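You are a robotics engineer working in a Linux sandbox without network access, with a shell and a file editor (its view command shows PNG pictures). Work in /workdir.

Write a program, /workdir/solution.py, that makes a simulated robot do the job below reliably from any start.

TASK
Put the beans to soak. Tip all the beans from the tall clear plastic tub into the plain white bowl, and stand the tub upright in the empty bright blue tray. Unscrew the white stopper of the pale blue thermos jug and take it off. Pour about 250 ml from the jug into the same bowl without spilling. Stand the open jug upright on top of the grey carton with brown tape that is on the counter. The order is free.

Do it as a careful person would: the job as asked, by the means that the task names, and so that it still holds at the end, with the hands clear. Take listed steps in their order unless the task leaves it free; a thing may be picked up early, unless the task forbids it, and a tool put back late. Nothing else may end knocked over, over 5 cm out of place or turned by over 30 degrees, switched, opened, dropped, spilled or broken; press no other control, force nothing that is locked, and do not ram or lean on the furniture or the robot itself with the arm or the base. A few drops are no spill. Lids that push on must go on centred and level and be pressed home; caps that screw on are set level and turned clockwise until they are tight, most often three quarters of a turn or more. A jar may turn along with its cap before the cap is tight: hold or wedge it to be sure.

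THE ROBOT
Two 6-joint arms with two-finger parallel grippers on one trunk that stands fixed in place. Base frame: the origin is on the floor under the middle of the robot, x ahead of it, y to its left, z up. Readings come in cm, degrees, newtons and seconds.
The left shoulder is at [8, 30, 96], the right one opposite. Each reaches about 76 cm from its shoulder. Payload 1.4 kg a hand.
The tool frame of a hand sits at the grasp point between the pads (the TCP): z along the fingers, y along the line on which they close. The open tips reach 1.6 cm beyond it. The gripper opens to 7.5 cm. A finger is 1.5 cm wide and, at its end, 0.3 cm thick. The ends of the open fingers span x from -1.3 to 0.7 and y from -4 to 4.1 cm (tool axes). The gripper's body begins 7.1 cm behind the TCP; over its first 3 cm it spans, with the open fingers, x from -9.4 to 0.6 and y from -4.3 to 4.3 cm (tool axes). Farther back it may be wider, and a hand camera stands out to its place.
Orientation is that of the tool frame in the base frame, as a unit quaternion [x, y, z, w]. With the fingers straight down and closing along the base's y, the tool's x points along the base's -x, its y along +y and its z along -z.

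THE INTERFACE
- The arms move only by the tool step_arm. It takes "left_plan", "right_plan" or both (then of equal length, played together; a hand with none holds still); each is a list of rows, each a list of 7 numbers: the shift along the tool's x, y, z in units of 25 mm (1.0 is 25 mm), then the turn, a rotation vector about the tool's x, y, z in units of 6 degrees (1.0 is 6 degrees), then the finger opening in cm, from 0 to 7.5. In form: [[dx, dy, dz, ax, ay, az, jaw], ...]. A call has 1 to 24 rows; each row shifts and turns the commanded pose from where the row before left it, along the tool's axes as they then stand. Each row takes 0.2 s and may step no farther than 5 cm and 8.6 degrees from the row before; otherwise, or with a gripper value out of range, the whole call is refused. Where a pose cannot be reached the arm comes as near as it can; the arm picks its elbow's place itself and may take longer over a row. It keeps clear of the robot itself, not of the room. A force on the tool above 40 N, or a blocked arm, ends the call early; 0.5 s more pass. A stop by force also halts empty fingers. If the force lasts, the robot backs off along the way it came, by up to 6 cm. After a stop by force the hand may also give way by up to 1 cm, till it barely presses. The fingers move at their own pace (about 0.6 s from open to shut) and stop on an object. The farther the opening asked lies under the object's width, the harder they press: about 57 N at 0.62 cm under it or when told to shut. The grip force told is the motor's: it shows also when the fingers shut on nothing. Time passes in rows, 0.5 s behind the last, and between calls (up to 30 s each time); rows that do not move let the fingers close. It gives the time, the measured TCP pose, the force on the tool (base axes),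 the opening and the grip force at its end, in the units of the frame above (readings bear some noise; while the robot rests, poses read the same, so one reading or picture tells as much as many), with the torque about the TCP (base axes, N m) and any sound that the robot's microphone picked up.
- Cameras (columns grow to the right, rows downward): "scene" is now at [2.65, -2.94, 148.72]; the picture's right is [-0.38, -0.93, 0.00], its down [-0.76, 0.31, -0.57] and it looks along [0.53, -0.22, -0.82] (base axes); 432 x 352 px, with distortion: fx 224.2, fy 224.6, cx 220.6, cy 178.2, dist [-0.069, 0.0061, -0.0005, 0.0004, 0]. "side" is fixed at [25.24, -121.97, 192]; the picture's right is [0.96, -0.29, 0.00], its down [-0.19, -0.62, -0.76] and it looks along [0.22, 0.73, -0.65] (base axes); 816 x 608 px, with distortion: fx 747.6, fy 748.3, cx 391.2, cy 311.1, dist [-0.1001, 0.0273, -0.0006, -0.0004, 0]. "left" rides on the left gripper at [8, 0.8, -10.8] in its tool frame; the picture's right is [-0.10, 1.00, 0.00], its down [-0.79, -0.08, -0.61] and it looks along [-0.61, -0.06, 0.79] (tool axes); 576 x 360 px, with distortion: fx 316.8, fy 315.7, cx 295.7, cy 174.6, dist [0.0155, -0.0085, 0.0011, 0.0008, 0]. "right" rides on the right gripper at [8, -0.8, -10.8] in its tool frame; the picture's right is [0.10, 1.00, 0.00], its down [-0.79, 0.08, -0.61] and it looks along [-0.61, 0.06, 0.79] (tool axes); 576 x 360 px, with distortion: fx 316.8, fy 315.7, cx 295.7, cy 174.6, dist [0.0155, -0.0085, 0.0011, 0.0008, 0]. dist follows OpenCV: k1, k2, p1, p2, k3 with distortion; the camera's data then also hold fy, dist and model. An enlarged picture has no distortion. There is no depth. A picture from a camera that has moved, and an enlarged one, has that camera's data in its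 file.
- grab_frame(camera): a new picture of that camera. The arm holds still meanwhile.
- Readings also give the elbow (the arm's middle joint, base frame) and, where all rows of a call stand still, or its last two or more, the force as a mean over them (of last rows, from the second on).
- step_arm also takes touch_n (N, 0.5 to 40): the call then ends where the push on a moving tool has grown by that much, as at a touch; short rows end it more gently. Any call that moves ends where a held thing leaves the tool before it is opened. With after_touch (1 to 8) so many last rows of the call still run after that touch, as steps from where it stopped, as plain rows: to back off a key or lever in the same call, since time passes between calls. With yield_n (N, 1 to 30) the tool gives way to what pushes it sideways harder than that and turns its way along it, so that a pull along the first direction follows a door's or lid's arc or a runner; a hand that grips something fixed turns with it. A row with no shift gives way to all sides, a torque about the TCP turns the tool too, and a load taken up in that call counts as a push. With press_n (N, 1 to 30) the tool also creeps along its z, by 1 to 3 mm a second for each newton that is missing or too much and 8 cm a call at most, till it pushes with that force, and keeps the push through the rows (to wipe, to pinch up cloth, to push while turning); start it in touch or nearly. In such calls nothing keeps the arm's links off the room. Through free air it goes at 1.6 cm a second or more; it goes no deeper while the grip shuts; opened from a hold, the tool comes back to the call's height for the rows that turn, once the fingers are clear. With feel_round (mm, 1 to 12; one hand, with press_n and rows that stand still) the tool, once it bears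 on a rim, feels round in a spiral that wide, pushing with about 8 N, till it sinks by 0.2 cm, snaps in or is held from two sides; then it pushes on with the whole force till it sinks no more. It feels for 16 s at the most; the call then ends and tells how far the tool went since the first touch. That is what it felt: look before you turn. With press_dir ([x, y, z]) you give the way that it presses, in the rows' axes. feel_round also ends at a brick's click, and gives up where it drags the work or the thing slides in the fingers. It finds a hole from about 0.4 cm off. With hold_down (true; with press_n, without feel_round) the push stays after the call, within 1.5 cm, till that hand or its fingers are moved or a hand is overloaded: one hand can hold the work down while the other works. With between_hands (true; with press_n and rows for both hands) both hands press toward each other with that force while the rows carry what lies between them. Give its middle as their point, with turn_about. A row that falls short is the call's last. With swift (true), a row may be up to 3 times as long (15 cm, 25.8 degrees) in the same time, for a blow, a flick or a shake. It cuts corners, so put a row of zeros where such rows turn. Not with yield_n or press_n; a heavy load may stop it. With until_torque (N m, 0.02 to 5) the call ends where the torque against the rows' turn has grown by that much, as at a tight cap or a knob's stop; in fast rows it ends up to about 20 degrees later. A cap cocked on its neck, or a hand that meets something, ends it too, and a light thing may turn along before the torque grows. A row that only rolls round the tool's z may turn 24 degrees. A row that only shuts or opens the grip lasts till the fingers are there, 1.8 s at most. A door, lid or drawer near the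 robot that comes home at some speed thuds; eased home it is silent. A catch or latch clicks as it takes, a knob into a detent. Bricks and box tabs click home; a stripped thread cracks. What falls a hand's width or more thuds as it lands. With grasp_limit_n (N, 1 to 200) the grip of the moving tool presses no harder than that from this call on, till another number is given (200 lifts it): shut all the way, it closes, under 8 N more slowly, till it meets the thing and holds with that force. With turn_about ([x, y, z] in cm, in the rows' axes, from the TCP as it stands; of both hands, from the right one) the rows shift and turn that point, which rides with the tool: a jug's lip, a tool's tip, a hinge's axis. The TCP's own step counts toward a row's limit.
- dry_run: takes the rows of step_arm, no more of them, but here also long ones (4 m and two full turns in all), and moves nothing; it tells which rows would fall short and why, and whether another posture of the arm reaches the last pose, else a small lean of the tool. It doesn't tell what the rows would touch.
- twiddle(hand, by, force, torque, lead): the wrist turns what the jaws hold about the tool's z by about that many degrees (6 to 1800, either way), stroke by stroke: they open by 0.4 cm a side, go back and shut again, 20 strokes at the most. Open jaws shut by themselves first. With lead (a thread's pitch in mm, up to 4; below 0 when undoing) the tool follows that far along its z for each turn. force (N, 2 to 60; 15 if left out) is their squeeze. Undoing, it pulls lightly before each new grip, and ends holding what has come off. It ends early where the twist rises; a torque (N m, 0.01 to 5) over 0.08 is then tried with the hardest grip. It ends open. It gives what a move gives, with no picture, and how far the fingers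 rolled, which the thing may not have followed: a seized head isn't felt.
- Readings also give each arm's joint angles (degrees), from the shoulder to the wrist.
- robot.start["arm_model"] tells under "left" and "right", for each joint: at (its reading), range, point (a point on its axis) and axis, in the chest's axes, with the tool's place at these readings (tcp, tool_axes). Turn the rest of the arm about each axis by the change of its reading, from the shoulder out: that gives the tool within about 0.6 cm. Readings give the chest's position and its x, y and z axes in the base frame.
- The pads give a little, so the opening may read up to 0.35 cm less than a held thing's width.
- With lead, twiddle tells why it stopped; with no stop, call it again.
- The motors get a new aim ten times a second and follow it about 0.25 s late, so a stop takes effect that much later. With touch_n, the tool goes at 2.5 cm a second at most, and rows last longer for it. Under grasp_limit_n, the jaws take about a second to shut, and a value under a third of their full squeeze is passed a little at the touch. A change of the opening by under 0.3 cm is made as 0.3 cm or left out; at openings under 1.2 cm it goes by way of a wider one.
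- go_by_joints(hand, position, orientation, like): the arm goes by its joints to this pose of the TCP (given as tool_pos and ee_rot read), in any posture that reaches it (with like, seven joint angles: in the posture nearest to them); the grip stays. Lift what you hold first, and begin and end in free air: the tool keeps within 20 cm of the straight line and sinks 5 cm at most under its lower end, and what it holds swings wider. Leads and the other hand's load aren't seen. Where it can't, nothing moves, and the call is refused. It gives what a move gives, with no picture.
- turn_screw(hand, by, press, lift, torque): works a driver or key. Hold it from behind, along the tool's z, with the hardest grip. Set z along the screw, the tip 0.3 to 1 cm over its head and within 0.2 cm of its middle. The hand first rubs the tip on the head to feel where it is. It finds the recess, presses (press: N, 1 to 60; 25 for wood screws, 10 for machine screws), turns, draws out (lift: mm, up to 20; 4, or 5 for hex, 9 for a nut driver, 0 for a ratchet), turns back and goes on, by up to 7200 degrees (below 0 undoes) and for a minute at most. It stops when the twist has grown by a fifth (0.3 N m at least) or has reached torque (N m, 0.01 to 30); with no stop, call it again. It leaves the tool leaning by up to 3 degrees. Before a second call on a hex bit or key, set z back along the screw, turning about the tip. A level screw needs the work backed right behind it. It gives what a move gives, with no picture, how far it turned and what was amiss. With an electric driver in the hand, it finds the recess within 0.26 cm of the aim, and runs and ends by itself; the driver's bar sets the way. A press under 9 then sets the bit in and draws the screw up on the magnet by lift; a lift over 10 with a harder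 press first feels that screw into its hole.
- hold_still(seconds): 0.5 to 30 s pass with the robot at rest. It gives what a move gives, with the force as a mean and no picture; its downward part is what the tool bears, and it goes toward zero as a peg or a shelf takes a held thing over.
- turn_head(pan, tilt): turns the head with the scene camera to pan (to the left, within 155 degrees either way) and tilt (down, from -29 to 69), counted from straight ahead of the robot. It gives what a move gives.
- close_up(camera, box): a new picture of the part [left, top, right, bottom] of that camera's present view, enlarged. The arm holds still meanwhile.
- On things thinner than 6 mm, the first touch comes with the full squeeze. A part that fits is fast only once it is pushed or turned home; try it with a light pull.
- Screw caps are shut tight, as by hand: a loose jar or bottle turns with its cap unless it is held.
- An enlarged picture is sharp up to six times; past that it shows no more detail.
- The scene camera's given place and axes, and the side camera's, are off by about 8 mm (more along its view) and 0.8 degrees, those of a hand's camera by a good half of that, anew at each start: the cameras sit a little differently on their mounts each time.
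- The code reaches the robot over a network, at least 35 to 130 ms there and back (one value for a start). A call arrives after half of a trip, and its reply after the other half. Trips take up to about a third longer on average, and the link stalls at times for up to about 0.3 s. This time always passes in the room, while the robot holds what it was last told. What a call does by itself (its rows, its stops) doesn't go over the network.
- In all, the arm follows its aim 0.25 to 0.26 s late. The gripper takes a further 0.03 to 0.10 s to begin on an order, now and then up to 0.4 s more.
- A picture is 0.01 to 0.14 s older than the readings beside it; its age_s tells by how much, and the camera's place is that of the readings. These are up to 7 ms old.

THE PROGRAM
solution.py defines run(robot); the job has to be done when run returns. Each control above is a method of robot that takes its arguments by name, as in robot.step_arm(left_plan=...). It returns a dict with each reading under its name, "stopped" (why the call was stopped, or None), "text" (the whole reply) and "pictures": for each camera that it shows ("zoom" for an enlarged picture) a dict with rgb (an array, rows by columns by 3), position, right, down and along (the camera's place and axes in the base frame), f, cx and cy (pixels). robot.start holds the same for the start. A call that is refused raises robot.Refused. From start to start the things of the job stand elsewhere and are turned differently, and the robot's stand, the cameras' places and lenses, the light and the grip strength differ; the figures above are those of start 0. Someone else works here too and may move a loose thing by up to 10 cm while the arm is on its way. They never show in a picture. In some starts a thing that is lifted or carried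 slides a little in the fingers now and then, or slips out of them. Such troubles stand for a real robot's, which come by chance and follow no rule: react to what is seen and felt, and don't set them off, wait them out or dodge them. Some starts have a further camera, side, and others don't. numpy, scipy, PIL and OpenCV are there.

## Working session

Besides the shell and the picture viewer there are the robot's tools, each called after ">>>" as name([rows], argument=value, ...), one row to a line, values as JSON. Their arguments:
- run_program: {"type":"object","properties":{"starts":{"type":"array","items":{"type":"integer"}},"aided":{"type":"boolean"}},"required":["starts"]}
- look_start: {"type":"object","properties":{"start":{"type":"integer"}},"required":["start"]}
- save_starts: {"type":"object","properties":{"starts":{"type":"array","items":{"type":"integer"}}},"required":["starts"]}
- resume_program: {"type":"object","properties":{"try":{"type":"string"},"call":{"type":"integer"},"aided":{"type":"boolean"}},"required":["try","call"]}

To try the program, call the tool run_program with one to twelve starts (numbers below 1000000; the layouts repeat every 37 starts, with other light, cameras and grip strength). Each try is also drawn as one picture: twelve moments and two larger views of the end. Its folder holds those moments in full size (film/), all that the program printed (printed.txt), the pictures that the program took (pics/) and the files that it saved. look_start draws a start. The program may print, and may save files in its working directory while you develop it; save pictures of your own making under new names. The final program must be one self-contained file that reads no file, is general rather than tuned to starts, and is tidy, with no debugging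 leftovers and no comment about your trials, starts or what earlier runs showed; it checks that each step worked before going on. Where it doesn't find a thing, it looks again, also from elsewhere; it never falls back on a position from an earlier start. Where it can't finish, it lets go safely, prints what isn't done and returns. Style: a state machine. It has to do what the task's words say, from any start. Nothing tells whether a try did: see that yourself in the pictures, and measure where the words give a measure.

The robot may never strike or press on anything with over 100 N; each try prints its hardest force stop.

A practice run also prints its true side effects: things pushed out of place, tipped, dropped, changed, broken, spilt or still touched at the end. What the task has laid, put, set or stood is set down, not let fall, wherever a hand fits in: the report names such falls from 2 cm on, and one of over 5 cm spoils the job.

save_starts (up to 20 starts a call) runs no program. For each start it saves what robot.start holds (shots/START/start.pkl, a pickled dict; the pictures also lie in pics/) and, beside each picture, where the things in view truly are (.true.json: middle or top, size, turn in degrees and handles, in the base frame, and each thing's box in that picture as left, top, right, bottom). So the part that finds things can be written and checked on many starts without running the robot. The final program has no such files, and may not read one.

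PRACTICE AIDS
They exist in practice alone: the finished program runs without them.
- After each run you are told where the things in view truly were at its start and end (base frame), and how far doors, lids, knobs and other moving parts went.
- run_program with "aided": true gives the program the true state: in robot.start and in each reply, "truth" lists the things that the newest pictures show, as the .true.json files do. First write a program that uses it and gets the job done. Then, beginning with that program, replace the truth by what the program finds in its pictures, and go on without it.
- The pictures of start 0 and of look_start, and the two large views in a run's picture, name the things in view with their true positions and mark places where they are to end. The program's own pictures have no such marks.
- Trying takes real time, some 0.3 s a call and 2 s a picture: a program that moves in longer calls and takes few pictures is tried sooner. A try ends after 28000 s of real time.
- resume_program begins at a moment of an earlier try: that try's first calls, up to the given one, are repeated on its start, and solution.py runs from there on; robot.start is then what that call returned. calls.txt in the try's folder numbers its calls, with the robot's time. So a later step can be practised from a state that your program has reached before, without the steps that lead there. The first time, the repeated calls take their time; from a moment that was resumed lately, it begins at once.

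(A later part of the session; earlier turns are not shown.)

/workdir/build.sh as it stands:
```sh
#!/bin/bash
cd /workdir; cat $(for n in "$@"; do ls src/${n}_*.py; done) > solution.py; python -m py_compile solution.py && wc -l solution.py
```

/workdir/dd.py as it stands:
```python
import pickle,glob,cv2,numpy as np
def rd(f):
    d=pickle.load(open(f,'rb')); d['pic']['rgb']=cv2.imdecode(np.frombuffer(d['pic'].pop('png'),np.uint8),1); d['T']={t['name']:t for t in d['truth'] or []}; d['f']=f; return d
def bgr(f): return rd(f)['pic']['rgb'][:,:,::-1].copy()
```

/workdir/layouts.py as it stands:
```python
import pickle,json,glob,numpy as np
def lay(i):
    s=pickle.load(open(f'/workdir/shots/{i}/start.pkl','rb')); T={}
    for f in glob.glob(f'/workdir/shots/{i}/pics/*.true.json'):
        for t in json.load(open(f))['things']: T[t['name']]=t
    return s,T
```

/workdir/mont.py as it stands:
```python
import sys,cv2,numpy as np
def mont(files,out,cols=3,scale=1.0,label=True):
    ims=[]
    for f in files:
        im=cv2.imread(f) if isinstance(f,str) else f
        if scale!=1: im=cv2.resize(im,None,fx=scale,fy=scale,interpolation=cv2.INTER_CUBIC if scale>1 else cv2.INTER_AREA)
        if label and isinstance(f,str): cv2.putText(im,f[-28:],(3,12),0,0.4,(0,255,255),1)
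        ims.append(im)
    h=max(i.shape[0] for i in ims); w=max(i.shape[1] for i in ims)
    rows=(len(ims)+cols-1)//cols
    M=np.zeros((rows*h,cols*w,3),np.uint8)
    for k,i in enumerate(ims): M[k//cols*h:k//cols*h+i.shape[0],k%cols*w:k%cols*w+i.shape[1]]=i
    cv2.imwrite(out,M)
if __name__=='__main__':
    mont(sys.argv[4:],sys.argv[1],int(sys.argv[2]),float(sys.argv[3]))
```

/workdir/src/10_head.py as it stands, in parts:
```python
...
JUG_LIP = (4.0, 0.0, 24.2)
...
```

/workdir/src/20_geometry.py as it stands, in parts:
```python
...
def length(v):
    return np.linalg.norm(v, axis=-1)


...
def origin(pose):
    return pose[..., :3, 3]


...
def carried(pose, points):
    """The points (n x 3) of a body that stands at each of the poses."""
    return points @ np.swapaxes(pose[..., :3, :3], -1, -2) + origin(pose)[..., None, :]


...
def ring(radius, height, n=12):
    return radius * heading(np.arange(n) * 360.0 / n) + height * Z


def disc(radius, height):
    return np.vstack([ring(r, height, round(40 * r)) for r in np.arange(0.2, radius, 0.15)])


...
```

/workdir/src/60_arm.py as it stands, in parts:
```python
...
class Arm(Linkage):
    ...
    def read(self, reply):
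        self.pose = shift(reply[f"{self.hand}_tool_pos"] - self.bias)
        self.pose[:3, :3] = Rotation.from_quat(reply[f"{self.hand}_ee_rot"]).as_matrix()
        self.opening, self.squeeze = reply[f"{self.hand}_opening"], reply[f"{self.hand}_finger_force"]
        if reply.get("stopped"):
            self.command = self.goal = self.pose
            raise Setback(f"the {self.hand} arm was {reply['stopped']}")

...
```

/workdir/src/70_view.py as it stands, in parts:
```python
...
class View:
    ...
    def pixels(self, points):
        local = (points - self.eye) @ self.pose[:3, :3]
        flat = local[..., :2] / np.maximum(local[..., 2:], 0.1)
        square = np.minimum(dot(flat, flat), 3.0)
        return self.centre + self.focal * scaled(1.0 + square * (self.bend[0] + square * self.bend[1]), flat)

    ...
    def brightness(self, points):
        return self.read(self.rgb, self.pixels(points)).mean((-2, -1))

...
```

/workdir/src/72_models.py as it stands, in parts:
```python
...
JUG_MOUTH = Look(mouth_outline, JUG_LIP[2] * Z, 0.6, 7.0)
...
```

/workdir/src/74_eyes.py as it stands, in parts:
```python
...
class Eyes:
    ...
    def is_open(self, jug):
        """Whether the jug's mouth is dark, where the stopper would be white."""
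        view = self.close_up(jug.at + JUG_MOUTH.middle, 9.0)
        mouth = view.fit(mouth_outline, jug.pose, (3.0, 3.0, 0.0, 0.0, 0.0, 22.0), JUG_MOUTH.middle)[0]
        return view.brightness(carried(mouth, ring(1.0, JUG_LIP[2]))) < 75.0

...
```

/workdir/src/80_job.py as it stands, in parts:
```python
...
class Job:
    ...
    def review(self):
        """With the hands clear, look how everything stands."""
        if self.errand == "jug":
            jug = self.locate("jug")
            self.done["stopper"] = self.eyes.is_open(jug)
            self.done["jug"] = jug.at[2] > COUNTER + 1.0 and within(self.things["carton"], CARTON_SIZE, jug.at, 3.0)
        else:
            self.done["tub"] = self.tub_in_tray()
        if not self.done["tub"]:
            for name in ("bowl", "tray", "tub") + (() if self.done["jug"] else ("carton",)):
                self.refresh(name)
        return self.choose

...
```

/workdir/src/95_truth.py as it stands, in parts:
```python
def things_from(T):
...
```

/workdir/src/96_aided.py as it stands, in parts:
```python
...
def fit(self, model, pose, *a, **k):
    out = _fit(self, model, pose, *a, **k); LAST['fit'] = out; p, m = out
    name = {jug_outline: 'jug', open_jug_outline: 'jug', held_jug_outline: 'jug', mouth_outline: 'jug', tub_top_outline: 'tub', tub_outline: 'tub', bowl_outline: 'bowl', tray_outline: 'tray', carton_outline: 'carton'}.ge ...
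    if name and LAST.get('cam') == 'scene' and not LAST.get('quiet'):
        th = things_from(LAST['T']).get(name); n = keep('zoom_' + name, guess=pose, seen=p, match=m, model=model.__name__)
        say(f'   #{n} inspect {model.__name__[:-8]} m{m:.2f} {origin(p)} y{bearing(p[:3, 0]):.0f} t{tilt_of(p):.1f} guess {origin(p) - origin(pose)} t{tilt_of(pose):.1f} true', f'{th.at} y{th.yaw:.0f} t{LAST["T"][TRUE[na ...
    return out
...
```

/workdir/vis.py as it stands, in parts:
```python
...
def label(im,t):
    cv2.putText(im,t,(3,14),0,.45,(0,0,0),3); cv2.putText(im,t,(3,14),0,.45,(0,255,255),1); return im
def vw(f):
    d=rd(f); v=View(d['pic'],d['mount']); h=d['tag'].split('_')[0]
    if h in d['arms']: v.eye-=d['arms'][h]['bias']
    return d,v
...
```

View /tmp/m.png

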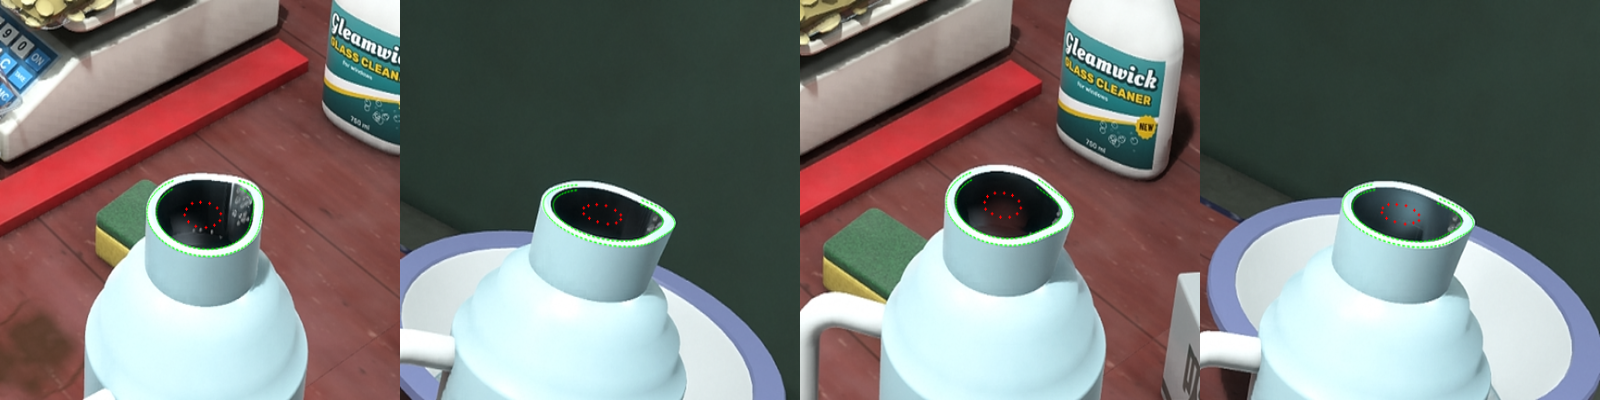

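```bash
cd /workdir; cat > /tmp/a.py <<'E'
exec(open('vis.py').read())
import sys
rows=[]
fs=sorted(glob.glob('runs/02[0-9]*/data/*is_open*'))+sorted(glob.glob('runs/020*/data/*zoom_jug*'))
for f in fs:
    d,v=vw(f)
    T=d['T']
    if 'thermos jug' not in T: continue
    th=things_from(T).get('jug')
    if th is None or (T['thermos jug'].get('tilt') or 0)>3: continue
    if 'is_open' not in f and d.get('match',0)<0.55: continue
    st=T.get('thermos stopper'); on= st is not None and np.linalg.norm(np.array(st['centre'][:2])-th.at[:2])<4 and st['centre'][2]>100
    g=d['seen'] if d.get('seen') is not None else th.pose
    try: mouth=v.fit(mouth_outline,g,(3.0,3.0,0,0,0,22.0),JUG_MOUTH.middle)[0]
    except Exception as e: print(e); continue
    b=v.brightness(carried(mouth,disc(1.9,JUG_LIP[2]))[:,None])
    rows.append((on,v.brightness(carried(mouth, ring(1.0, JUG_LIP[2]))),*np.percentile(b,[10,25,50]),f))
for on in (True,False):
    r=np.array([x[1:5] for x in rows if x[0]==on]); print(on,len(r),'min',r.min(0),'max',r.max(0))
    print([ (np.round(x[1:5]),x[5][5:]) for x in sorted([x for x in rows if x[0]==on],key=lambda x:x[3]*(1 if on else -1))[:4]])
E
python /tmp/a.py
```

```text
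True 92 min [45.37 14.38 34.45 41.56] max [208.28 138.03 171.08 253.09]
[(array([45., 14., 34., 42.]), '020_start29/data/033_zoom_jug.pkl'), (array([110.,  24.,  49.,  72.]), '020_start29/data/098_zoom_jug.pkl'), (array([112.,  53.,  60.,  83.]), '020_start21/data/090_is_open.pkl'), (array([122.,  53.,  61.,  87.]), '020_start21/data/066_is_open.pkl')]
False 119 min [15.63  3.24  4.82 11.38] max [222.46 220.67 221.39 253.24]
[(array([222., 221., 221., 222.]), '020_start3/data/134_is_open.pkl'), (array([220., 219., 219., 220.]), '020_start14/data/049_is_open.pkl'), (array([220., 134., 219., 220.]), '020_start3/data/049_is_open.pkl'), (array([201., 130., 172., 226.]), '020_start0/data/002_zoom_jug.pkl')]
```

```bash
cd /workdir; cat >> /tmp/a.py <<'E'
rows.sort(key=lambda x:x[3])
sel=[x for x in rows if 22<x[3]<100]
print(len(sel))
sel=sel[::max(1,len(sel)//40)][:48]
ims=[]
for x in sel:
    d,v=vw(x[5]); th=things_from(d['T'])['jug']
    mouth=v.fit(mouth_outline,d['seen'],(3.0,3.0,0,0,0,22.0),JUG_MOUTH.middle)[0]
    c=v.pixels(carried(mouth,np.array([[0,0,24.2]])))[0]; r=v.focal[0]*5/length(origin(mouth)+24*Z-v.eye)
    im=cv2.getRectSubPix(v.rgb.astype(np.uint8),(int(2*r),int(2*r)),tuple(map(float,c)))[...,::-1]
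    im=cv2.resize(im,(130,130)); ims.append(label(im,'%d %d %d %d'%x[1:5]))
while len(ims)%12: ims.append(np.zeros_like(ims[0]))
cv2.imwrite('/tmp/m.png',np.vstack([np.hstack(ims[k:k+12]) for k in range(0,len(ims),12)]))
E
python /tmp/a.py | tail -1
```

```text
20
```

View /tmp/m.png

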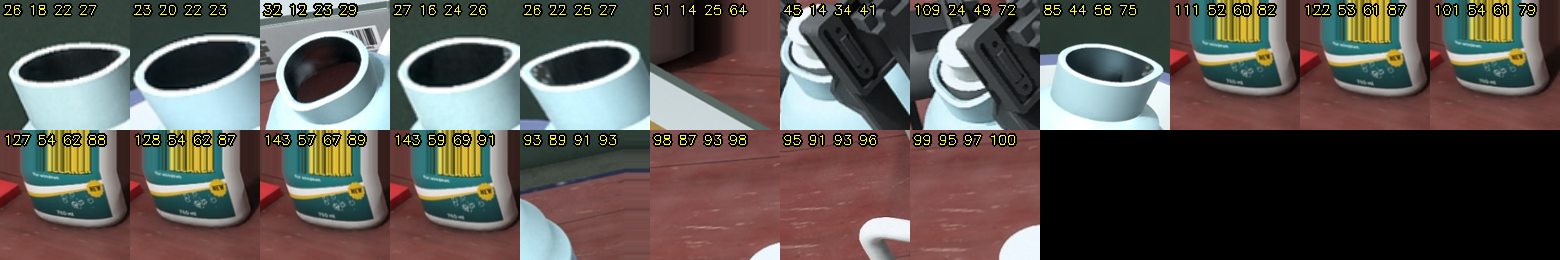

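```bash
cd /workdir; python - <<'E'
p='src/74_eyes.py'; s=open(p).read()
s=s.replace('''"""Whether the jug's mouth is dark, where the stopper would be white."""''','''"""Whether a good part of the jug's mouth is dark, where the stopper would be white."""''')
s=s.replace("return view.brightness(carried(mouth, ring(1.0, JUG_LIP[2]))) < 75.0","return np.mean(view.brightness(carried(mouth, disc(1.9, JUG_LIP[2]))[:, None]) < 80.0) > 0.25")
open(p,'w').write(s)
p='src/80_job.py'; s=open(p).read()
s=s.replace('''            self.done["stopper"] = self.eyes.is_open(jug)
''','''            self.done["stopper"] = self.done["stopper"] or self.eyes.is_open(jug)
''')
open(p,'w').write(s)
E
./build.sh 10 20 30 40 50 60 70 72 74 80 95 96; (time seq 0 36 | xargs -P 2 -n1 python fake.py) 2>&1 | cut -c1-150 | tail -45
```

```text
1974 solution.py
16 left sim 373 calls 324 cpu 3 2
The bowl holds 248 ml.
17 left sim 426 calls 379 cpu 3 3
The bowl holds 248 ml.
19 left sim 356 calls 308 cpu 3 2
The bowl holds 248 ml.
18 left sim 380 calls 331 cpu 4 2
The bowl holds 248 ml.
20 left sim 369 calls 321 cpu 4 2
The bowl holds 248 ml.
21 left sim 448 calls 407 cpu 4 3
The bowl holds 248 ml.
22 left sim 371 calls 328 cpu 3 2
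The bowl holds 248 ml.
23 left sim 371 calls 327 cpu 3 2
The bowl holds 248 ml.
24 left sim 411 calls 367 cpu 3 3
The bowl holds 248 ml.
25 left sim 421 calls 377 cpu 3 3
The bowl holds 248 ml.
26 left sim 376 calls 329 cpu 3 2
The bowl holds 248 ml.
27 left sim 429 calls 388 cpu 4 3
The bowl holds 248 ml.
28 left sim 371 calls 323 cpu 3 2
The bowl holds 248 ml.
29 left sim 318 calls 267 cpu 3 1
The bowl holds 248 ml.
30 left sim 419 calls 376 cpu 3 3
The bowl holds 248 ml.
31 left sim 370 calls 325 cpu 3 2
The bowl holds 248 ml.
33 left sim 414 calls 372 cpu 3 3
The bowl holds 248 ml.
32 right sim 414 calls 365 cpu 4 3
The bowl holds 248 ml.
34 right sim 390 calls 339 cpu 3 2
The bowl holds 248 ml.
35 left sim 373 calls 324 cpu 4 2
The bowl holds 248 ml.
36 left sim 327 calls 276 cpu 3 1

real	1m12.190s
user	2m13.705s
sys	0m3.718s
```

```bash
cd /workdir; ls -d runs/020* runs/019* | tr '\n' ' '; cat lg.py; cat moved.py | head -30
```

```text
runs/019_start1 runs/019_start4 runs/019_start5 runs/020_start0 runs/020_start1 runs/020_start11 runs/020_start14 runs/020_start2 runs/020_start21 runs/020_start29 runs/020_start3 runs/020_start4 runs/020_start5 runs/020_start7 runs/020_start8 import sys,re,glob
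# lg.py run [state..] [-g pattern] : compact log of these states
a=sys.argv[1:]; pat=None
if '-g' in a: k=a.index('-g'); pat=a[k+1]; a=a[:k]+a[k+2:]
for run in sorted(glob.glob(f'/workdir/runs/{a[0]}')):
  want=a[1:]; on=not want; print('#####',run[14:])
  for l in open(f'{run}/log.txt'):
    if l.startswith('=='): on=(not want) or l.split()[1] in want
    if on and (not l.startswith('  File') and not l.startswith('    ') and not l.startswith('Traceback') or 'NOTE' in l) and (not pat or re.search(pat,l)):
        l=re.sub(r'(?<!m)(?<![\d])(\d+\.\d)\d+',r'\1',l); l=re.sub(r'\s+',' ',l).replace('[ ','[').replace(' ]',']'); l=re.sub(r'(\d)\.(?=[ \]])',r'\1',l); l=re.sub(r'-0(?=[ \]])','0',l)
        if l.strip(): print(l.strip()[:220])
import sys,re,glob,numpy as np
lim=float(sys.argv[2]) if len(sys.argv)>2 else 2.0
for run in sorted(glob.glob(f'/workdir/runs/{sys.argv[1]}')):
    try: L=open(run+'/log.txt').read().split('\n')
    except: continue
    s=''; prev=''
    for l in L:
        if l.startswith('=='): s=l.split()[1]
        m=re.match(r'\s+MOVED (\d+) (.*?) \[(.*?)\] -> \[(.*?)\]',l)
        if m and 'egg' not in m[2]:
            a,b=[np.array(m[k].split(),float) for k in (3,4)]
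            if np.linalg.norm((a-b)[:2])>lim: print(run[14:],s,m[1],m[2],a,b)
```

>>> run_program(starts=[80,83,84,86,87,89,90,91,92,93,106,110], aided=true)

```text
start 80: the program ran to its end; ended at 565 s after 499 calls; force stops 0; side effects: none; picture: runs/030_start80/film.png
truly, at the start (base frame, cm): bean tub middle [52.4, -32.1, 90.5], turned 113.0 degrees; noodle bowl middle [40.8, -11.2, 89.2], turned 161.0 degrees; blue tray top [79.0, -9.0, 85.3], turned 0.0 degrees; thermos jug middle [48.3, 25.2, 97.1], turned 179.0 degrees; spare straw carton middle [82.1, 18.2, 89.5], turned -178.0 degrees; tool drawer middle [50.6, -33.8, 70.4], slid to 0.0 (shut 0.0, open 33.0); stock drawer middle [50.6, 22.7, 70.4], slid to 0.0 (shut 0.0, open 33.0); thermos stopper middle [51.3, 25.2, 109.3], turned 179.0 degrees; kettle switch middle [61.6, -40.2, 88.8], turned to 0.0 degrees (shut 0.0, open 14.0); sponge middle [62.0, 73.0, 86.6]; kettle middle [71.5, -41.3, 96.4], turned -110.0 degrees; kettle base middle [72.6, -38.3, 86.1], turned -110.0 degrees
truly, at the end (base frame, cm): bean tub middle [75.7, -16.7, 90.8], turned 107.0 degrees; noodle bowl middle [40.8, -11.2, 89.2], turned 161.0 degrees; blue tray top [79.0, -9.0, 85.3], turned 0.0 degrees; thermos jug middle [73.1, 20.6, 106.0], turned 112.0 degrees; spare straw carton middle [82.1, 18.2, 89.5], turned -178.0 degrees; thermos stopper middle [36.3, -46.2, 87.3], turned 122.0 degrees
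truly, parts that move: tool drawer slides from 0 (shut) to 330 (open) mm: 0 at the start, 0 to 0 on the way, 0 at the end; stock drawer slides from 0 (shut) to 330 (open) mm: 0 at the start, 0 to 0 on the way, 0 at the end; kettle switch turns from 0 (shut) to 14 (open) degrees: 0 at the start, 0 to 0 on the way, 0 at the end; kettle lid turns from 0 (shut) to 82 (open) degrees: -0 at the start, -0 to -0 on the way, -0 at the end
The bowl holds 241 ml.
take_tub: the right hand does not see the tub

start 83: the program ran to its end; ended at 557 s after 591 calls; force stops 0; side effects: bean tub is still touched; picture: runs/030_start83/film.png
truly, at the start (base frame, cm): bean tub middle [51.1, -39.0, 90.5], turned 153.0 degrees; noodle bowl middle [49.7, -14.2, 89.2], turned 46.0 degrees; blue tray top [81.6, -13.4, 85.3], turned 94.0 degrees; thermos jug middle [40.9, 15.7, 97.1], turned -51.0 degrees; spare straw carton middle [70.3, 17.2, 89.5], turned -71.0 degrees; tool drawer middle [50.6, -43.8, 70.4], slid to 0.0 (shut 0.0, open 33.0); kettle switch middle [61.6, -50.2, 88.8], turned to 0.0 degrees (shut 0.0, open 14.0); thermos stopper middle [39.0, 18.0, 109.3], turned -51.0 degrees; sponge middle [62.0, 63.0, 86.6]; stock drawer middle [50.6, 12.7, 70.4], slid to 0.0 (shut 0.0, open 33.0); kettle middle [71.5, -51.3, 96.4], turned -110.0 degrees; kettle base middle [72.6, -48.3, 86.1], turned -110.0 degrees; large preserved egg middle [48.8, 80.4, 92.5], turned -95.0 degrees; kettle lid middle [72.5, -48.7, 106.5], turned to -0.0 degrees (shut 0.0, open 82.0)
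truly, at the end (base frame, cm): bean tub middle [14.8, -63.7, 105.4], turned 142.0 degrees; noodle bowl middle [49.7, -14.2, 89.2], turned 46.0 degrees; blue tray top [81.6, -13.4, 85.3], turned 94.0 degrees; thermos jug middle [68.9, 19.7, 106.1], turned 138.0 degrees; spare straw carton middle [70.3, 17.2, 89.5], turned -71.0 degrees; thermos stopper middle [41.1, -58.7, 87.3], turned 127.0 degrees; large preserved egg middle [48.8, 80.4, 92.5], turned -95.0 degrees; wiping cloth middle [38.1, 91.6, 86.5], its own corners [[35.0, 88.1, 85.3], [29.4, 96.3, 86.4], [40.9, 103.8, 86.6], [39.4, 84.0, 87.4]], 48% lying open
truly, parts that move: tool drawer slides from 0 (shut) to 330 (open) mm: 0 at the start, 0 to 0 on the way, 0 at the end; kettle switch turns from 0 (shut) to 14 (open) degrees: 0 at the start, 0 to 0 on the way, 0 at the end; stock drawer slides from 0 (shut) to 330 (open) mm: 0 at the start, 0 to 0 on the way, 0 at the end; kettle lid turns from 0 (shut) to 82 (open) degrees: -0 at the start, -0 to -0 on the way, -0 at the end; bag drawer slides from 0 (shut) to 330 (open) mm: 0 at the start, 0 to 0 on the way, 0 at the end
The bowl holds 280 ml.
tip_beans: the right arm was stopped in row 5 (right hand): the held thing left the tool; the commanded pose is now the measured one
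take_tub: the right hand does not see the tub
take_tub: the right hand does not get round the tub
take_tub: the tub is not to be seen
take_tub: the tub is not to be seen
take_tub: the tub is not to be seen
take_tub: the tub is not to be seen
Not done: the beans are not all in the bowl
Not done: the tub does not stand in the tray

start 84: the program ran to its end; ended at 127 s after 121 calls; force stops 0; side effects: none; picture: runs/030_start84/film.png
truly, at the start (base frame, cm): bean tub middle [47.9, -40.9, 90.5], turned -109.0 degrees; noodle bowl middle [46.2, -13.1, 89.2], turned -170.0 degrees; blue tray top [79.0, -19.0, 85.3], turned 0.0 degrees; thermos jug middle [35.3, 20.4, 97.1], turned 119.0 degrees; spare straw carton middle [72.7, 13.5, 89.5], turned -177.0 degrees; stock drawer middle [50.6, 12.7, 70.4], slid to 0.0 (shut 0.0, open 33.0); thermos stopper middle [36.7, 17.8, 109.3], turned 119.0 degrees; tool drawer middle [50.6, -43.8, 70.4], slid to 0.0 (shut 0.0, open 33.0); kettle switch middle [61.6, -50.2, 88.8], turned to 0.0 degrees (shut 0.0, open 14.0); sponge middle [62.0, 63.0, 86.6]; bag drawer middle [50.7, 64.0, 70.5], slid to 0.0 (shut 0.0, open 33.0); kettle middle [71.5, -51.3, 96.4], turned -110.0 degrees; kettle base middle [72.6, -48.3, 86.1], turned -110.0 degrees; kettle lid middle [72.5, -48.7, 106.5], turned to -0.0 degrees (shut 0.0, open 82.0)
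truly, at the end (base frame, cm): bean tub middle [47.9, -40.9, 90.5], turned -109.0 degrees; noodle bowl middle [46.2, -13.1, 89.2], turned -170.0 degrees; blue tray top [79.0, -19.0, 85.3], turned 0.0 degrees; thermos jug middle [36.2, 19.1, 97.1], turned 61.0 degrees; spare straw carton middle [72.7, 13.5, 89.5], turned -177.0 degrees; thermos stopper middle [34.8, 16.5, 109.3], turned 61.0 degrees; sponge middle [62.0, 63.0, 86.6]; stock drawer middle [50.6, 12.7, 70.4], slid to 0.0 (shut 0.0, open 33.0); bag drawer middle [50.7, 64.0, 70.5], slid to 0.0 (shut 0.0, open 33.0); large preserved egg middle [48.8, 80.4, 92.5], turned -95.0 degrees
truly, parts that move: stock drawer slides from 0 (shut) to 330 (open) mm: 0 at the start, 0 to 0 on the way, 0 at the end; tool drawer slides from 0 (shut) to 330 (open) mm: 0 at the start, 0 to 0 on the way, 0 at the end; kettle switch turns from 0 (shut) to 14 (open) degrees: 0 at the start, 0 to 0 on the way, 0 at the end; bag drawer slides from 0 (shut) to 330 (open) mm: 0 at the start, 0 to 0 on the way, 0 at the end; kettle lid turns from 0 (shut) to 82 (open) degrees: -0 at the start, -0 to -0 on the way, -0 at the end
hold_jug: the left hand does not see the jug
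let_go: no clear way for the left arm
let_go: no clear way for the left arm
let_go: no clear way for the left arm
let_go: no clear way for the left arm
let_go: no clear way for the left arm
let_go: no clear way for the left arm
let_go: no clear way for the left arm
let_go: no clear way for the left arm
let_go: no clear way for the left arm
let_go: no clear way for the left arm
Not done: the stopper is not off the jug
Not done: the bowl does not hold the water
Not done: the jug does not stand on the carton
Not done: the beans are not all in the bowl
Not done: the tub does not stand in the tray

start 86: the program ran to its end; ended at 488 s after 451 calls; force stops 0; side effects: none; picture: runs/030_start86/film.png
truly, at the start (base frame, cm): bean tub middle [38.4, -44.6, 90.5], turned 10.0 degrees; noodle bowl middle [40.2, -26.5, 89.2], turned 79.0 degrees; blue tray top [77.3, -29.0, 85.3], turned -177.0 degrees; thermos jug middle [47.2, -2.7, 97.1], turned -55.0 degrees; spare straw carton middle [72.1, 5.7, 89.5], turned -70.0 degrees; thermos stopper middle [45.5, -0.3, 109.3], turned -55.0 degrees; sponge middle [62.0, 53.0, 86.6]; kettle switch middle [61.6, -60.2, 88.8], turned to 0.0 degrees (shut 0.0, open 14.0); tool drawer middle [50.6, -53.8, 70.4], slid to 0.0 (shut 0.0, open 33.0)
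truly, at the end (base frame, cm): bean tub middle [76.3, -29.5, 90.8], turned -1.0 degrees; noodle bowl middle [40.2, -26.5, 89.2], turned 79.0 degrees; blue tray top [77.3, -29.0, 85.3], turned -177.0 degrees; thermos jug middle [70.1, 8.8, 106.0], turned 114.0 degrees; spare straw carton middle [72.1, 5.7, 89.5], turned -70.0 degrees; thermos stopper middle [42.4, -65.6, 87.3], turned 136.0 degrees; wiping cloth middle [38.1, 81.6, 86.5], its own corners [[35.0, 78.1, 85.3], [29.4, 86.3, 86.4], [40.9, 93.8, 86.6], [39.4, 74.0, 87.4]], 48% lying open; large preserved egg middle [48.8, 70.4, 92.5], turned -95.0 degrees; large preserved egg middle [49.3, 75.8, 92.5], turned 85.0 degrees; small preserved egg middle [48.5, 76.8, 87.2], turned 89.0 degrees; large preserved egg middle [49.7, 81.2, 92.5], turned -96.0 degrees
truly, parts that move: kettle switch turns from 0 (shut) to 14 (open) degrees: 0 at the start, 0 to 0 on the way, 0 at the end; tool drawer slides from 0 (shut) to 330 (open) mm: 0 at the start, 0 to 0 on the way, 0 at the end; stock drawer slides from 0 (shut) to 330 (open) mm: 0 at the start, 0 to 0 on the way, 0 at the end; kettle lid turns from 0 (shut) to 82 (open) degrees: -0 at the start, -0 to -0 on the way, -0 at the end
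The bowl holds 270 ml.

start 87: the program ran to its end; ended at 510 s after 469 calls; force stops 0; side effects: none; picture: runs/030_start87/film.png
truly, at the start (base frame, cm): bean tub middle [32.1, -44.9, 90.5], turned 123.0 degrees; noodle bowl middle [50.1, -24.4, 89.2], turned -147.0 degrees; blue tray top [79.0, -29.0, 85.3], turned 0.0 degrees; thermos jug middle [53.7, 5.5, 97.1], turned 139.0 degrees; spare straw carton middle [75.7, 6.2, 89.5], turned 91.0 degrees; tool drawer middle [50.6, -53.8, 70.4], slid to 0.0 (shut 0.0, open 33.0); bag drawer middle [50.7, 54.0, 70.5], slid to 0.0 (shut 0.0, open 33.0); sponge middle [62.0, 53.0, 86.6]; kettle switch middle [61.6, -60.2, 88.8], turned to 0.0 degrees (shut 0.0, open 14.0); stock drawer middle [50.6, 2.7, 70.4], slid to 0.0 (shut 0.0, open 33.0); thermos stopper middle [56.0, 3.6, 109.3], turned 139.0 degrees; kettle middle [71.5, -61.3, 96.4], turned -110.0 degrees; kettle base middle [72.6, -58.3, 86.1], turned -110.0 degrees
truly, at the end (base frame, cm): bean tub middle [78.0, -37.2, 90.8], turned -110.0 degrees; noodle bowl middle [50.1, -24.4, 89.2], turned -147.0 degrees; blue tray top [79.0, -29.0, 85.3], turned 0.0 degrees; thermos jug middle [74.7, 11.0, 106.0], turned 113.0 degrees; spare straw carton middle [75.7, 6.2, 89.5], turned 91.0 degrees; thermos stopper middle [38.5, -66.3, 87.3], turned -167.0 degrees
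truly, parts that move: tool drawer slides from 0 (shut) to 330 (open) mm: 0 at the start, 0 to 0 on the way, 0 at the end; bag drawer slides from 0 (shut) to 330 (open) mm: 0 at the start, 0 to 0 on the way, 0 at the end; kettle switch turns from 0 (shut) to 14 (open) degrees: 0 at the start, 0 to 0 on the way, 0 at the end; stock drawer slides from 0 (shut) to 330 (open) mm: 0 at the start, 0 to 0 on the way, 0 at the end; kettle lid turns from 0 (shut) to 82 (open) degrees: -0 at the start, -0 to -0 on the way, -0 at the end; spray bottle trigger turns from 0 (shut) to 20 (open) degrees: -0 at the start, -0 to -0 on the way, -0 at the end
The bowl holds 250 ml.

start 89: the program ran to its end; ended at 555 s after 535 calls; force stops 0; side effects: none; picture: runs/030_start89/film.png
truly, at the start (base frame, cm): bean tub middle [51.6, -35.6, 90.5], turned 71.0 degrees; noodle bowl middle [48.4, -8.4, 89.2], turned -55.0 degrees; blue tray top [80.7, -8.5, 85.3], turned -91.0 degrees; thermos jug middle [45.1, 19.1, 97.1], turned -69.0 degrees; spare straw carton middle [69.1, 23.5, 89.5], turned -79.0 degrees; thermos stopper middle [44.1, 21.9, 109.3], turned -69.0 degrees; stock drawer middle [50.6, 22.7, 70.4], slid to 0.0 (shut 0.0, open 33.0); kettle switch middle [61.6, -40.2, 88.8], turned to 0.0 degrees (shut 0.0, open 14.0); tool drawer middle [50.6, -33.8, 70.4], slid to 0.0 (shut 0.0, open 33.0); kettle middle [71.5, -41.3, 96.4], turned -110.0 degrees; sponge middle [62.0, 73.0, 86.6]; kettle base middle [72.6, -38.3, 86.1], turned -110.0 degrees; kettle lid middle [72.5, -38.7, 106.5], turned to -0.0 degrees (shut 0.0, open 82.0)
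truly, at the end (base frame, cm): bean tub middle [74.2, -12.4, 90.8], turned 142.0 degrees; noodle bowl middle [48.4, -8.4, 89.2], turned -55.0 degrees; blue tray top [80.6, -8.6, 85.3], turned -91.0 degrees; thermos jug middle [68.6, 26.2, 106.0], turned 133.0 degrees; spare straw carton middle [69.1, 23.5, 89.5], turned -79.0 degrees; thermos stopper middle [39.6, -50.2, 87.3], turned 154.0 degrees
truly, parts that move: stock drawer slides from 0 (shut) to 330 (open) mm: 0 at the start, 0 to 0 on the way, 0 at the end; kettle switch turns from 0 (shut) to 14 (open) degrees: 0 at the start, 0 to 0 on the way, 0 at the end; tool drawer slides from 0 (shut) to 330 (open) mm: 0 at the start, 0 to 0 on the way, 0 at the end; kettle lid turns from 0 (shut) to 82 (open) degrees: -0 at the start, -0 to -0 on the way, -0 at the end
The bowl holds 250 ml.

start 90: the program ran to its end; ended at 529 s after 476 calls; force stops 0; side effects: none; picture: runs/030_start90/film.png
truly, at the start (base frame, cm): bean tub middle [32.7, -37.1, 90.5], turned 61.0 degrees; noodle bowl middle [45.1, -15.2, 89.2], turned -67.0 degrees; blue tray top [84.5, -4.9, 85.3], turned 93.0 degrees; thermos jug middle [51.9, 17.6, 97.1], turned 5.0 degrees; spare straw carton middle [81.2, 22.4, 89.5], turned -4.0 degrees; tool drawer middle [50.6, -33.8, 70.4], slid to 0.0 (shut 0.0, open 33.0); kettle switch middle [61.6, -40.2, 88.8], turned to 0.0 degrees (shut 0.0, open 14.0); stock drawer middle [50.6, 22.7, 70.4], slid to 0.0 (shut 0.0, open 33.0); thermos stopper middle [48.9, 17.4, 109.3], turned 5.0 degrees; kettle middle [71.5, -41.3, 96.4], turned -110.0 degrees; kettle base middle [72.6, -38.3, 86.1], turned -110.0 degrees; kettle lid middle [72.5, -38.7, 106.5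], turned to -0.0 degrees (shut 0.0, open 82.0)
truly, at the end (base frame, cm): bean tub middle [79.0, -8.9, 90.8], turned 161.0 degrees; noodle bowl middle [45.1, -15.2, 89.2], turned -67.0 degrees; blue tray top [84.4, -4.9, 85.3], turned 93.0 degrees; thermos jug middle [77.0, 25.8, 106.0], turned 125.0 degrees; spare straw carton middle [81.2, 22.4, 89.5], turned -4.0 degrees; thermos stopper middle [45.8, -50.7, 87.3], turned -124.0 degrees
truly, parts that move: tool drawer slides from 0 (shut) to 330 (open) mm: 0 at the start, 0 to 0 on the way, 0 at the end; kettle switch turns from 0 (shut) to 14 (open) degrees: 0 at the start, 0 to 0 on the way, 0 at the end; stock drawer slides from 0 (shut) to 330 (open) mm: 0 at the start, 0 to 0 on the way, 0 at the end; kettle lid turns from 0 (shut) to 82 (open) degrees: -0 at the start, -0 to -0 on the way, -0 at the end
The bowl holds 241 ml.

start 91: the program ran to its end; ended at 880 s after 777 calls; force stops 1, the hardest at 40 N; side effects: bowl tipped; spilled 259 ml or g; bowl was pushed out of place; something was spilt; picture: runs/030_start91/film.png
truly, at the start (base frame, cm): bean tub middle [45.0, -43.6, 90.5], turned 33.0 degrees; noodle bowl middle [51.3, -24.3, 89.2], turned 90.0 degrees; blue tray top [78.8, -17.4, 85.3], turned 95.0 degrees; thermos jug middle [53.3, 8.9, 97.1], turned -91.0 degrees; spare straw carton middle [78.6, 10.6, 89.5], turned -172.0 degrees; stock drawer middle [50.6, 12.7, 70.4], slid to 0.0 (shut 0.0, open 33.0); tool drawer middle [50.6, -43.8, 70.4], slid to 0.0 (shut 0.0, open 33.0); thermos stopper middle [53.4, 11.9, 109.3], turned -91.0 degrees; kettle switch middle [61.6, -50.2, 88.8], turned to 0.0 degrees (shut 0.0, open 14.0); sponge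 middle [62.0, 63.0, 86.6]; kettle middle [71.5, -51.3, 96.4], turned -110.0 degrees; kettle base middle [72.6, -48.3, 86.1], turned -110.0 degrees
truly, at the end (base frame, cm): bean tub middle [72.3, -21.2, 90.8], turned 80.0 degrees; noodle bowl middle [56.3, -35.2, 90.3], turned 53.0 degrees; blue tray top [78.8, -17.4, 85.3], turned 95.0 degrees; thermos jug middle [69.8, 13.0, 106.1], turned 119.0 degrees; spare straw carton middle [78.6, 10.6, 89.5], turned -171.0 degrees; large preserved egg middle [48.8, 80.4, 92.5], turned -95.0 degrees; wiping cloth middle [38.1, 91.6, 86.5], its own corners [[35.0, 88.1, 85.3], [29.4, 96.3, 86.4], [40.9, 103.8, 86.6], [39.4, 84.0, 87.4]], 48% lying open
truly, parts that move: stock drawer slides from 0 (shut) to 330 (open) mm: 0 at the start, 0 to 0 on the way, 0 at the end; tool drawer slides from 0 (shut) to 330 (open) mm: 0 at the start, 0 to 0 on the way, 0 at the end; kettle switch turns from 0 (shut) to 14 (open) degrees: 0 at the start, 0 to 0 on the way, 0 at the end; kettle lid turns from 0 (shut) to 82 (open) degrees: -0 at the start, -0 to -0 on the way, -0 at the end
pour_water: the left hand has no good grip
The bowl holds 246 ml.
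place_tub: the right arm was stopped in row 10 (right hand): the force on the tool passed its limit at 40 N (the readings are from after the stop); the commanded pose is now the measured one
place_tub: the bowl is not where it was

start 92: the program ran to its end; ended at 495 s after 462 calls; force stops 0; side effects: none; picture: runs/030_start92/film.png
truly, at the start (base frame, cm): bean tub middle [41.4, -25.2, 90.5], turned 134.0 degrees; noodle bowl middle [42.3, -7.7, 89.2], turned 174.0 degrees; blue tray top [81.4, -7.8, 85.3], turned 177.0 degrees; thermos jug middle [36.4, 14.2, 97.1], turned 179.0 degrees; spare straw carton middle [67.3, 28.3, 89.5], turned -135.0 degrees; kettle switch middle [61.6, -40.2, 88.8], turned to 0.0 degrees (shut 0.0, open 14.0); tool drawer middle [50.6, -33.8, 70.4], slid to 0.0 (shut 0.0, open 33.0); stock drawer middle [50.6, 22.7, 70.4], slid to 0.0 (shut 0.0, open 33.0); kettle base middle [72.6, -38.3, 86.1], turned -110.0 degrees; kettle middle [71.5, -41.3, 96.4], turned -110.0 degrees; thermos stopper middle [39.4, 14.2, 109.3], turned 179.0 degrees; kettle lid middle [72.5, -38.7, 106.5], turned to -0.0 degrees (shut 0.0, open 82.0); blue tray middle [81.4, -7.8, 88.7], turned 177.0 degrees; kettle base cord middle [85.1, -50.7, 85.7]
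truly, at the end (base frame, cm): bean tub middle [78.9, -14.2, 90.8], turned 170.0 degrees; noodle bowl middle [42.3, -7.7, 89.2], turned 174.0 degrees; blue tray top [81.4, -7.8, 85.3], turned 177.0 degrees; thermos jug middle [62.5, 29.8, 106.1], turned 142.0 degrees; spare straw carton middle [67.3, 28.3, 89.5], turned -135.0 degrees; thermos stopper middle [36.6, -45.7, 87.3], turned 152.0 degrees
truly, parts that move: kettle switch turns from 0 (shut) to 14 (open) degrees: 0 at the start, 0 to 0 on the way, 0 at the end; tool drawer slides from 0 (shut) to 330 (open) mm: 0 at the start, 0 to 0 on the way, 0 at the end; stock drawer slides from 0 (shut) to 330 (open) mm: 0 at the start, 0 to 0 on the way, 0 at the end; kettle lid turns from 0 (shut) to 82 (open) degrees: -0 at the start, -0 to -0 on the way, -0 at the end
The bowl holds 265 ml.

start 93: the program ran to its end; ended at 480 s after 449 calls; force stops 0; side effects: none; picture: runs/030_start93/film.png
truly, at the start (base frame, cm): bean tub middle [51.6, -38.4, 90.5], turned 35.0 degrees; noodle bowl middle [54.5, -10.6, 89.2], turned 5.0 degrees; blue tray top [86.2, -15.0, 85.3], turned -85.0 degrees; thermos jug middle [42.0, 19.9, 97.1], turned 124.0 degrees; spare straw carton middle [72.0, 20.8, 89.5], turned 80.0 degrees; thermos stopper middle [43.7, 17.4, 109.3], turned 124.0 degrees; stock drawer middle [50.6, 12.7, 70.4], slid to 0.0 (shut 0.0, open 33.0); tool drawer middle [50.6, -43.8, 70.4], slid to 0.0 (shut 0.0, open 33.0); kettle switch middle [61.6, -50.2, 88.8], turned to 0.0 degrees (shut 0.0, open 14.0); sponge middle [62.0, 63.0, 86.6]; bag drawer middle [50.7, 64.0, 70.5], slid to 0.0 (shut 0.0, open 33.0); kettle middle [71.5, -51.3, 96.4], turned -110.0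 degrees; kettle base middle [72.6, -48.3, 86.1], turned -110.0 degrees; kettle lid middle [72.5, -48.7, 106.5], turned to -0.0 degrees (shut 0.0, open 82.0)
truly, at the end (base frame, cm): bean tub middle [78.6, -20.0, 90.8], turned 136.0 degrees; noodle bowl middle [54.5, -10.6, 89.2], turned 5.0 degrees; blue tray top [86.0, -15.0, 85.3], turned -85.0 degrees; thermos jug middle [72.0, 23.3, 106.1], turned 136.0 degrees; spare straw carton middle [72.0, 20.8, 89.5], turned 80.0 degrees; thermos stopper middle [36.5, -54.3, 87.3], turned 127.0 degrees; large preserved egg middle [49.3, 85.8, 92.5], turned 85.0 degrees
truly, parts that move: stock drawer slides from 0 (shut) to 330 (open) mm: 0 at the start, 0 to 0 on the way, 0 at the end; tool drawer slides from 0 (shut) to 330 (open) mm: 0 at the start, 0 to 0 on the way, 0 at the end; kettle switch turns from 0 (shut) to 14 (open) degrees: 0 at the start, 0 to 0 on the way, 0 at the end; bag drawer slides from 0 (shut) to 330 (open) mm: 0 at the start, 0 to 0 on the way, 0 at the end; kettle lid turns from 0 (shut) to 82 (open) degrees: -0 at the start, -0 to -0 on the way, -0 at the end; spray bottle trigger turns from 0 (shut) to 20 (open) degrees: -0 at the start, -0 to -0 on the way, -0 at the end
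The bowl holds 275 ml.

start 106: the program ran to its end; ended at 583 s after 555 calls; force stops 0; side effects: none; picture: runs/030_start106/film.png
truly, at the start (base frame, cm): bean tub middle [51.4, -59.9, 90.5], turned -103.0 degrees; noodle bowl middle [55.6, -36.4, 89.2], turned 88.0 degrees; blue tray top [79.0, -39.0, 85.3], turned 0.0 degrees; thermos jug middle [37.2, -12.3, 97.1], turned 75.0 degrees; spare straw carton middle [69.4, 8.5, 89.5], turned -89.0 degrees; bag drawer middle [50.7, 44.0, 70.5], slid to 0.0 (shut 0.0, open 33.0); sponge middle [62.0, 43.0, 86.6]; tool drawer middle [50.6, -63.8, 70.4], slid to 0.0 (shut 0.0, open 33.0); delivery note middle [50.8, 65.7, 85.0], its own corners [[44.6, 72.7, 85.0], [44.6, 58.7, 85.0], [57.1, 58.7, 85.1], [57.1, 72.7, 85.0]], 100% lying open; wiping cloth middle [38.1, 71.6, 86.5], its own corners [[35.0, 68.1, 85.3], [29.4, 76.3, 86.4], [40.9, 83.8, 86.6], [39.4, 64.0, 87.4]], 48% lying open; kettle switch middle [61.6, -70.2, 88.8], turned to 0.0 degrees (shut 0.0, open 14.0); large preserved egg middle [49.7, 71.2, 92.5], turned -96.0 degrees; large egg box middle [52.6, 70.9, 91.4], turned -95.0 degrees; small egg box lid middle [51.1, 71.5, 89.3], turned to -0.0 degrees (shut 0.0, open 170.0); stock drawer middle [50.6, -7.3, 70.4], slid to 0.0 (shut 0.0, open 33.0); large egg box lid middle [52.6, 70.9, 94.8], turned to -0.0 degrees (shut 0.0, open 170.0)
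truly, at the end (base frame, cm): bean tub middle [79.4, -30.0, 90.8], turned -88.0 degrees; noodle bowl middle [55.6, -36.4, 89.2], turned 88.0 degrees; blue tray top [78.9, -38.9, 85.3], turned 0.0 degrees; thermos jug middle [66.4, 3.1, 106.0], turned -105.0 degrees; spare straw carton middle [69.4, 8.5, 89.5], turned -89.0 degrees; wiping cloth middle [38.1, 71.6, 86.5], its own corners [[35.0, 68.1, 85.3], [29.4, 76.3, 86.4], [40.9, 83.8, 86.6], [39.4, 64.0, 87.4]], 48% lying open; large preserved egg middle [49.7, 71.2, 92.5], turned -96.0 degrees; large egg box lid middle [52.6, 70.9, 94.8], turned to -0.0 degrees (shut 0.0, open 170.0); small egg box lid middle [51.1, 71.5, 89.3], turned to -0.0 degrees (shut 0.0, open 170.0); large egg box middle [52.6, 70.9, 91.4], turned -95.0 degrees
truly, parts that move: bag drawer slides from 0 (shut) to 330 (open) mm: 0 at the start, 0 to 0 on the way, 0 at the end; tool drawer slides from 0 (shut) to 330 (open) mm: 0 at the start, 0 to 0 on the way, 0 at the end; kettle switch turns from 0 (shut) to 14 (open) degrees: 0 at the start, 0 to 0 on the way, 0 at the end; small egg box lid turns from 0 (shut) to 170 (open) degrees: -0 at the start, -0 to -0 on the way, -0 at the end; stock drawer slides from 0 (shut) to 330 (open) mm: 0 at the start, 0 to 0 on the way, 0 at the end; large egg box lid turns from 0 (shut) to 170 (open) degrees: -0 at the start, -0 to -0 on the way, -0 at the end; kettle lid turns from 0 (shut) to 82 (open) degrees: -0 at the start, -0 to -0 on the way, -0 at the end
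The bowl holds 250 ml.

start 110: the program ran to its end; ended at 689 s after 637 calls; force stops 0; side effects: none; picture: runs/030_start110/film.png
truly, at the start (base frame, cm): bean tub middle [41.7, -50.4, 90.5], turned 85.0 degrees; noodle bowl middle [49.0, -28.2, 89.2], turned 3.0 degrees; blue tray top [79.0, -19.0, 85.3], turned 0.0 degrees; thermos jug middle [41.8, 23.5, 97.1], turned 47.0 degrees; spare straw carton middle [69.6, 14.1, 89.5], turned 160.0 degrees; thermos stopper middle [39.8, 21.3, 109.3], turned 47.0 degrees; sponge middle [62.0, 63.0, 86.6]; tool drawer middle [50.6, -43.8, 70.4], slid to 0.0 (shut 0.0, open 33.0); stock drawer middle [50.6, 12.7, 70.4], slid to 0.0 (shut 0.0, open 33.0); kettle switch middle [61.6, -50.2, 88.8], turned to 0.0 degrees (shut 0.0, open 14.0); large preserved egg middle [48.8, 80.4, 92.5], turned -95.0 degrees; small preserved egg middle [53.7, 81.7, 87.2], turned 90.0 degrees
truly, at the end (base frame, cm): bean tub middle [76.6, -13.4, 90.8], turned 154.0 degrees; noodle bowl middle [49.0, -28.2, 89.2], turned 3.0 degrees; blue tray top [79.0, -19.0, 85.3], turned 0.0 degrees; thermos jug middle [67.9, 16.5, 106.1], turned 112.0 degrees; spare straw carton middle [69.6, 14.0, 89.5], turned 160.0 degrees; thermos stopper middle [37.7, -66.7, 87.3], turned 106.0 degrees; large preserved egg middle [48.8, 80.4, 92.5], turned -95.0 degrees
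truly, parts that move: tool drawer slides from 0 (shut) to 330 (open) mm: 0 at the start, 0 to 0 on the way, 0 at the end; stock drawer slides from 0 (shut) to 330 (open) mm: 0 at the start, 0 to 0 on the way, 0 at the end; kettle switch turns from 0 (shut) to 14 (open) degrees: 0 at the start, 0 to 0 on the way, 0 at the end; bag drawer slides from 0 (shut) to 330 (open) mm: 0 at the start, 0 to 0 on the way, 0 at the end; kettle lid turns from 0 (shut) to 82 (open) degrees: -0 at the start, -0 to -0 on the way, -0 at the end
hold_jug: the left hand does not get round the jug
hold_jug: the left hand has no good grip
unscrew: the right hand does not see the jug
hold_jug: the left hand has no good grip
The bowl holds 265 ml.
```

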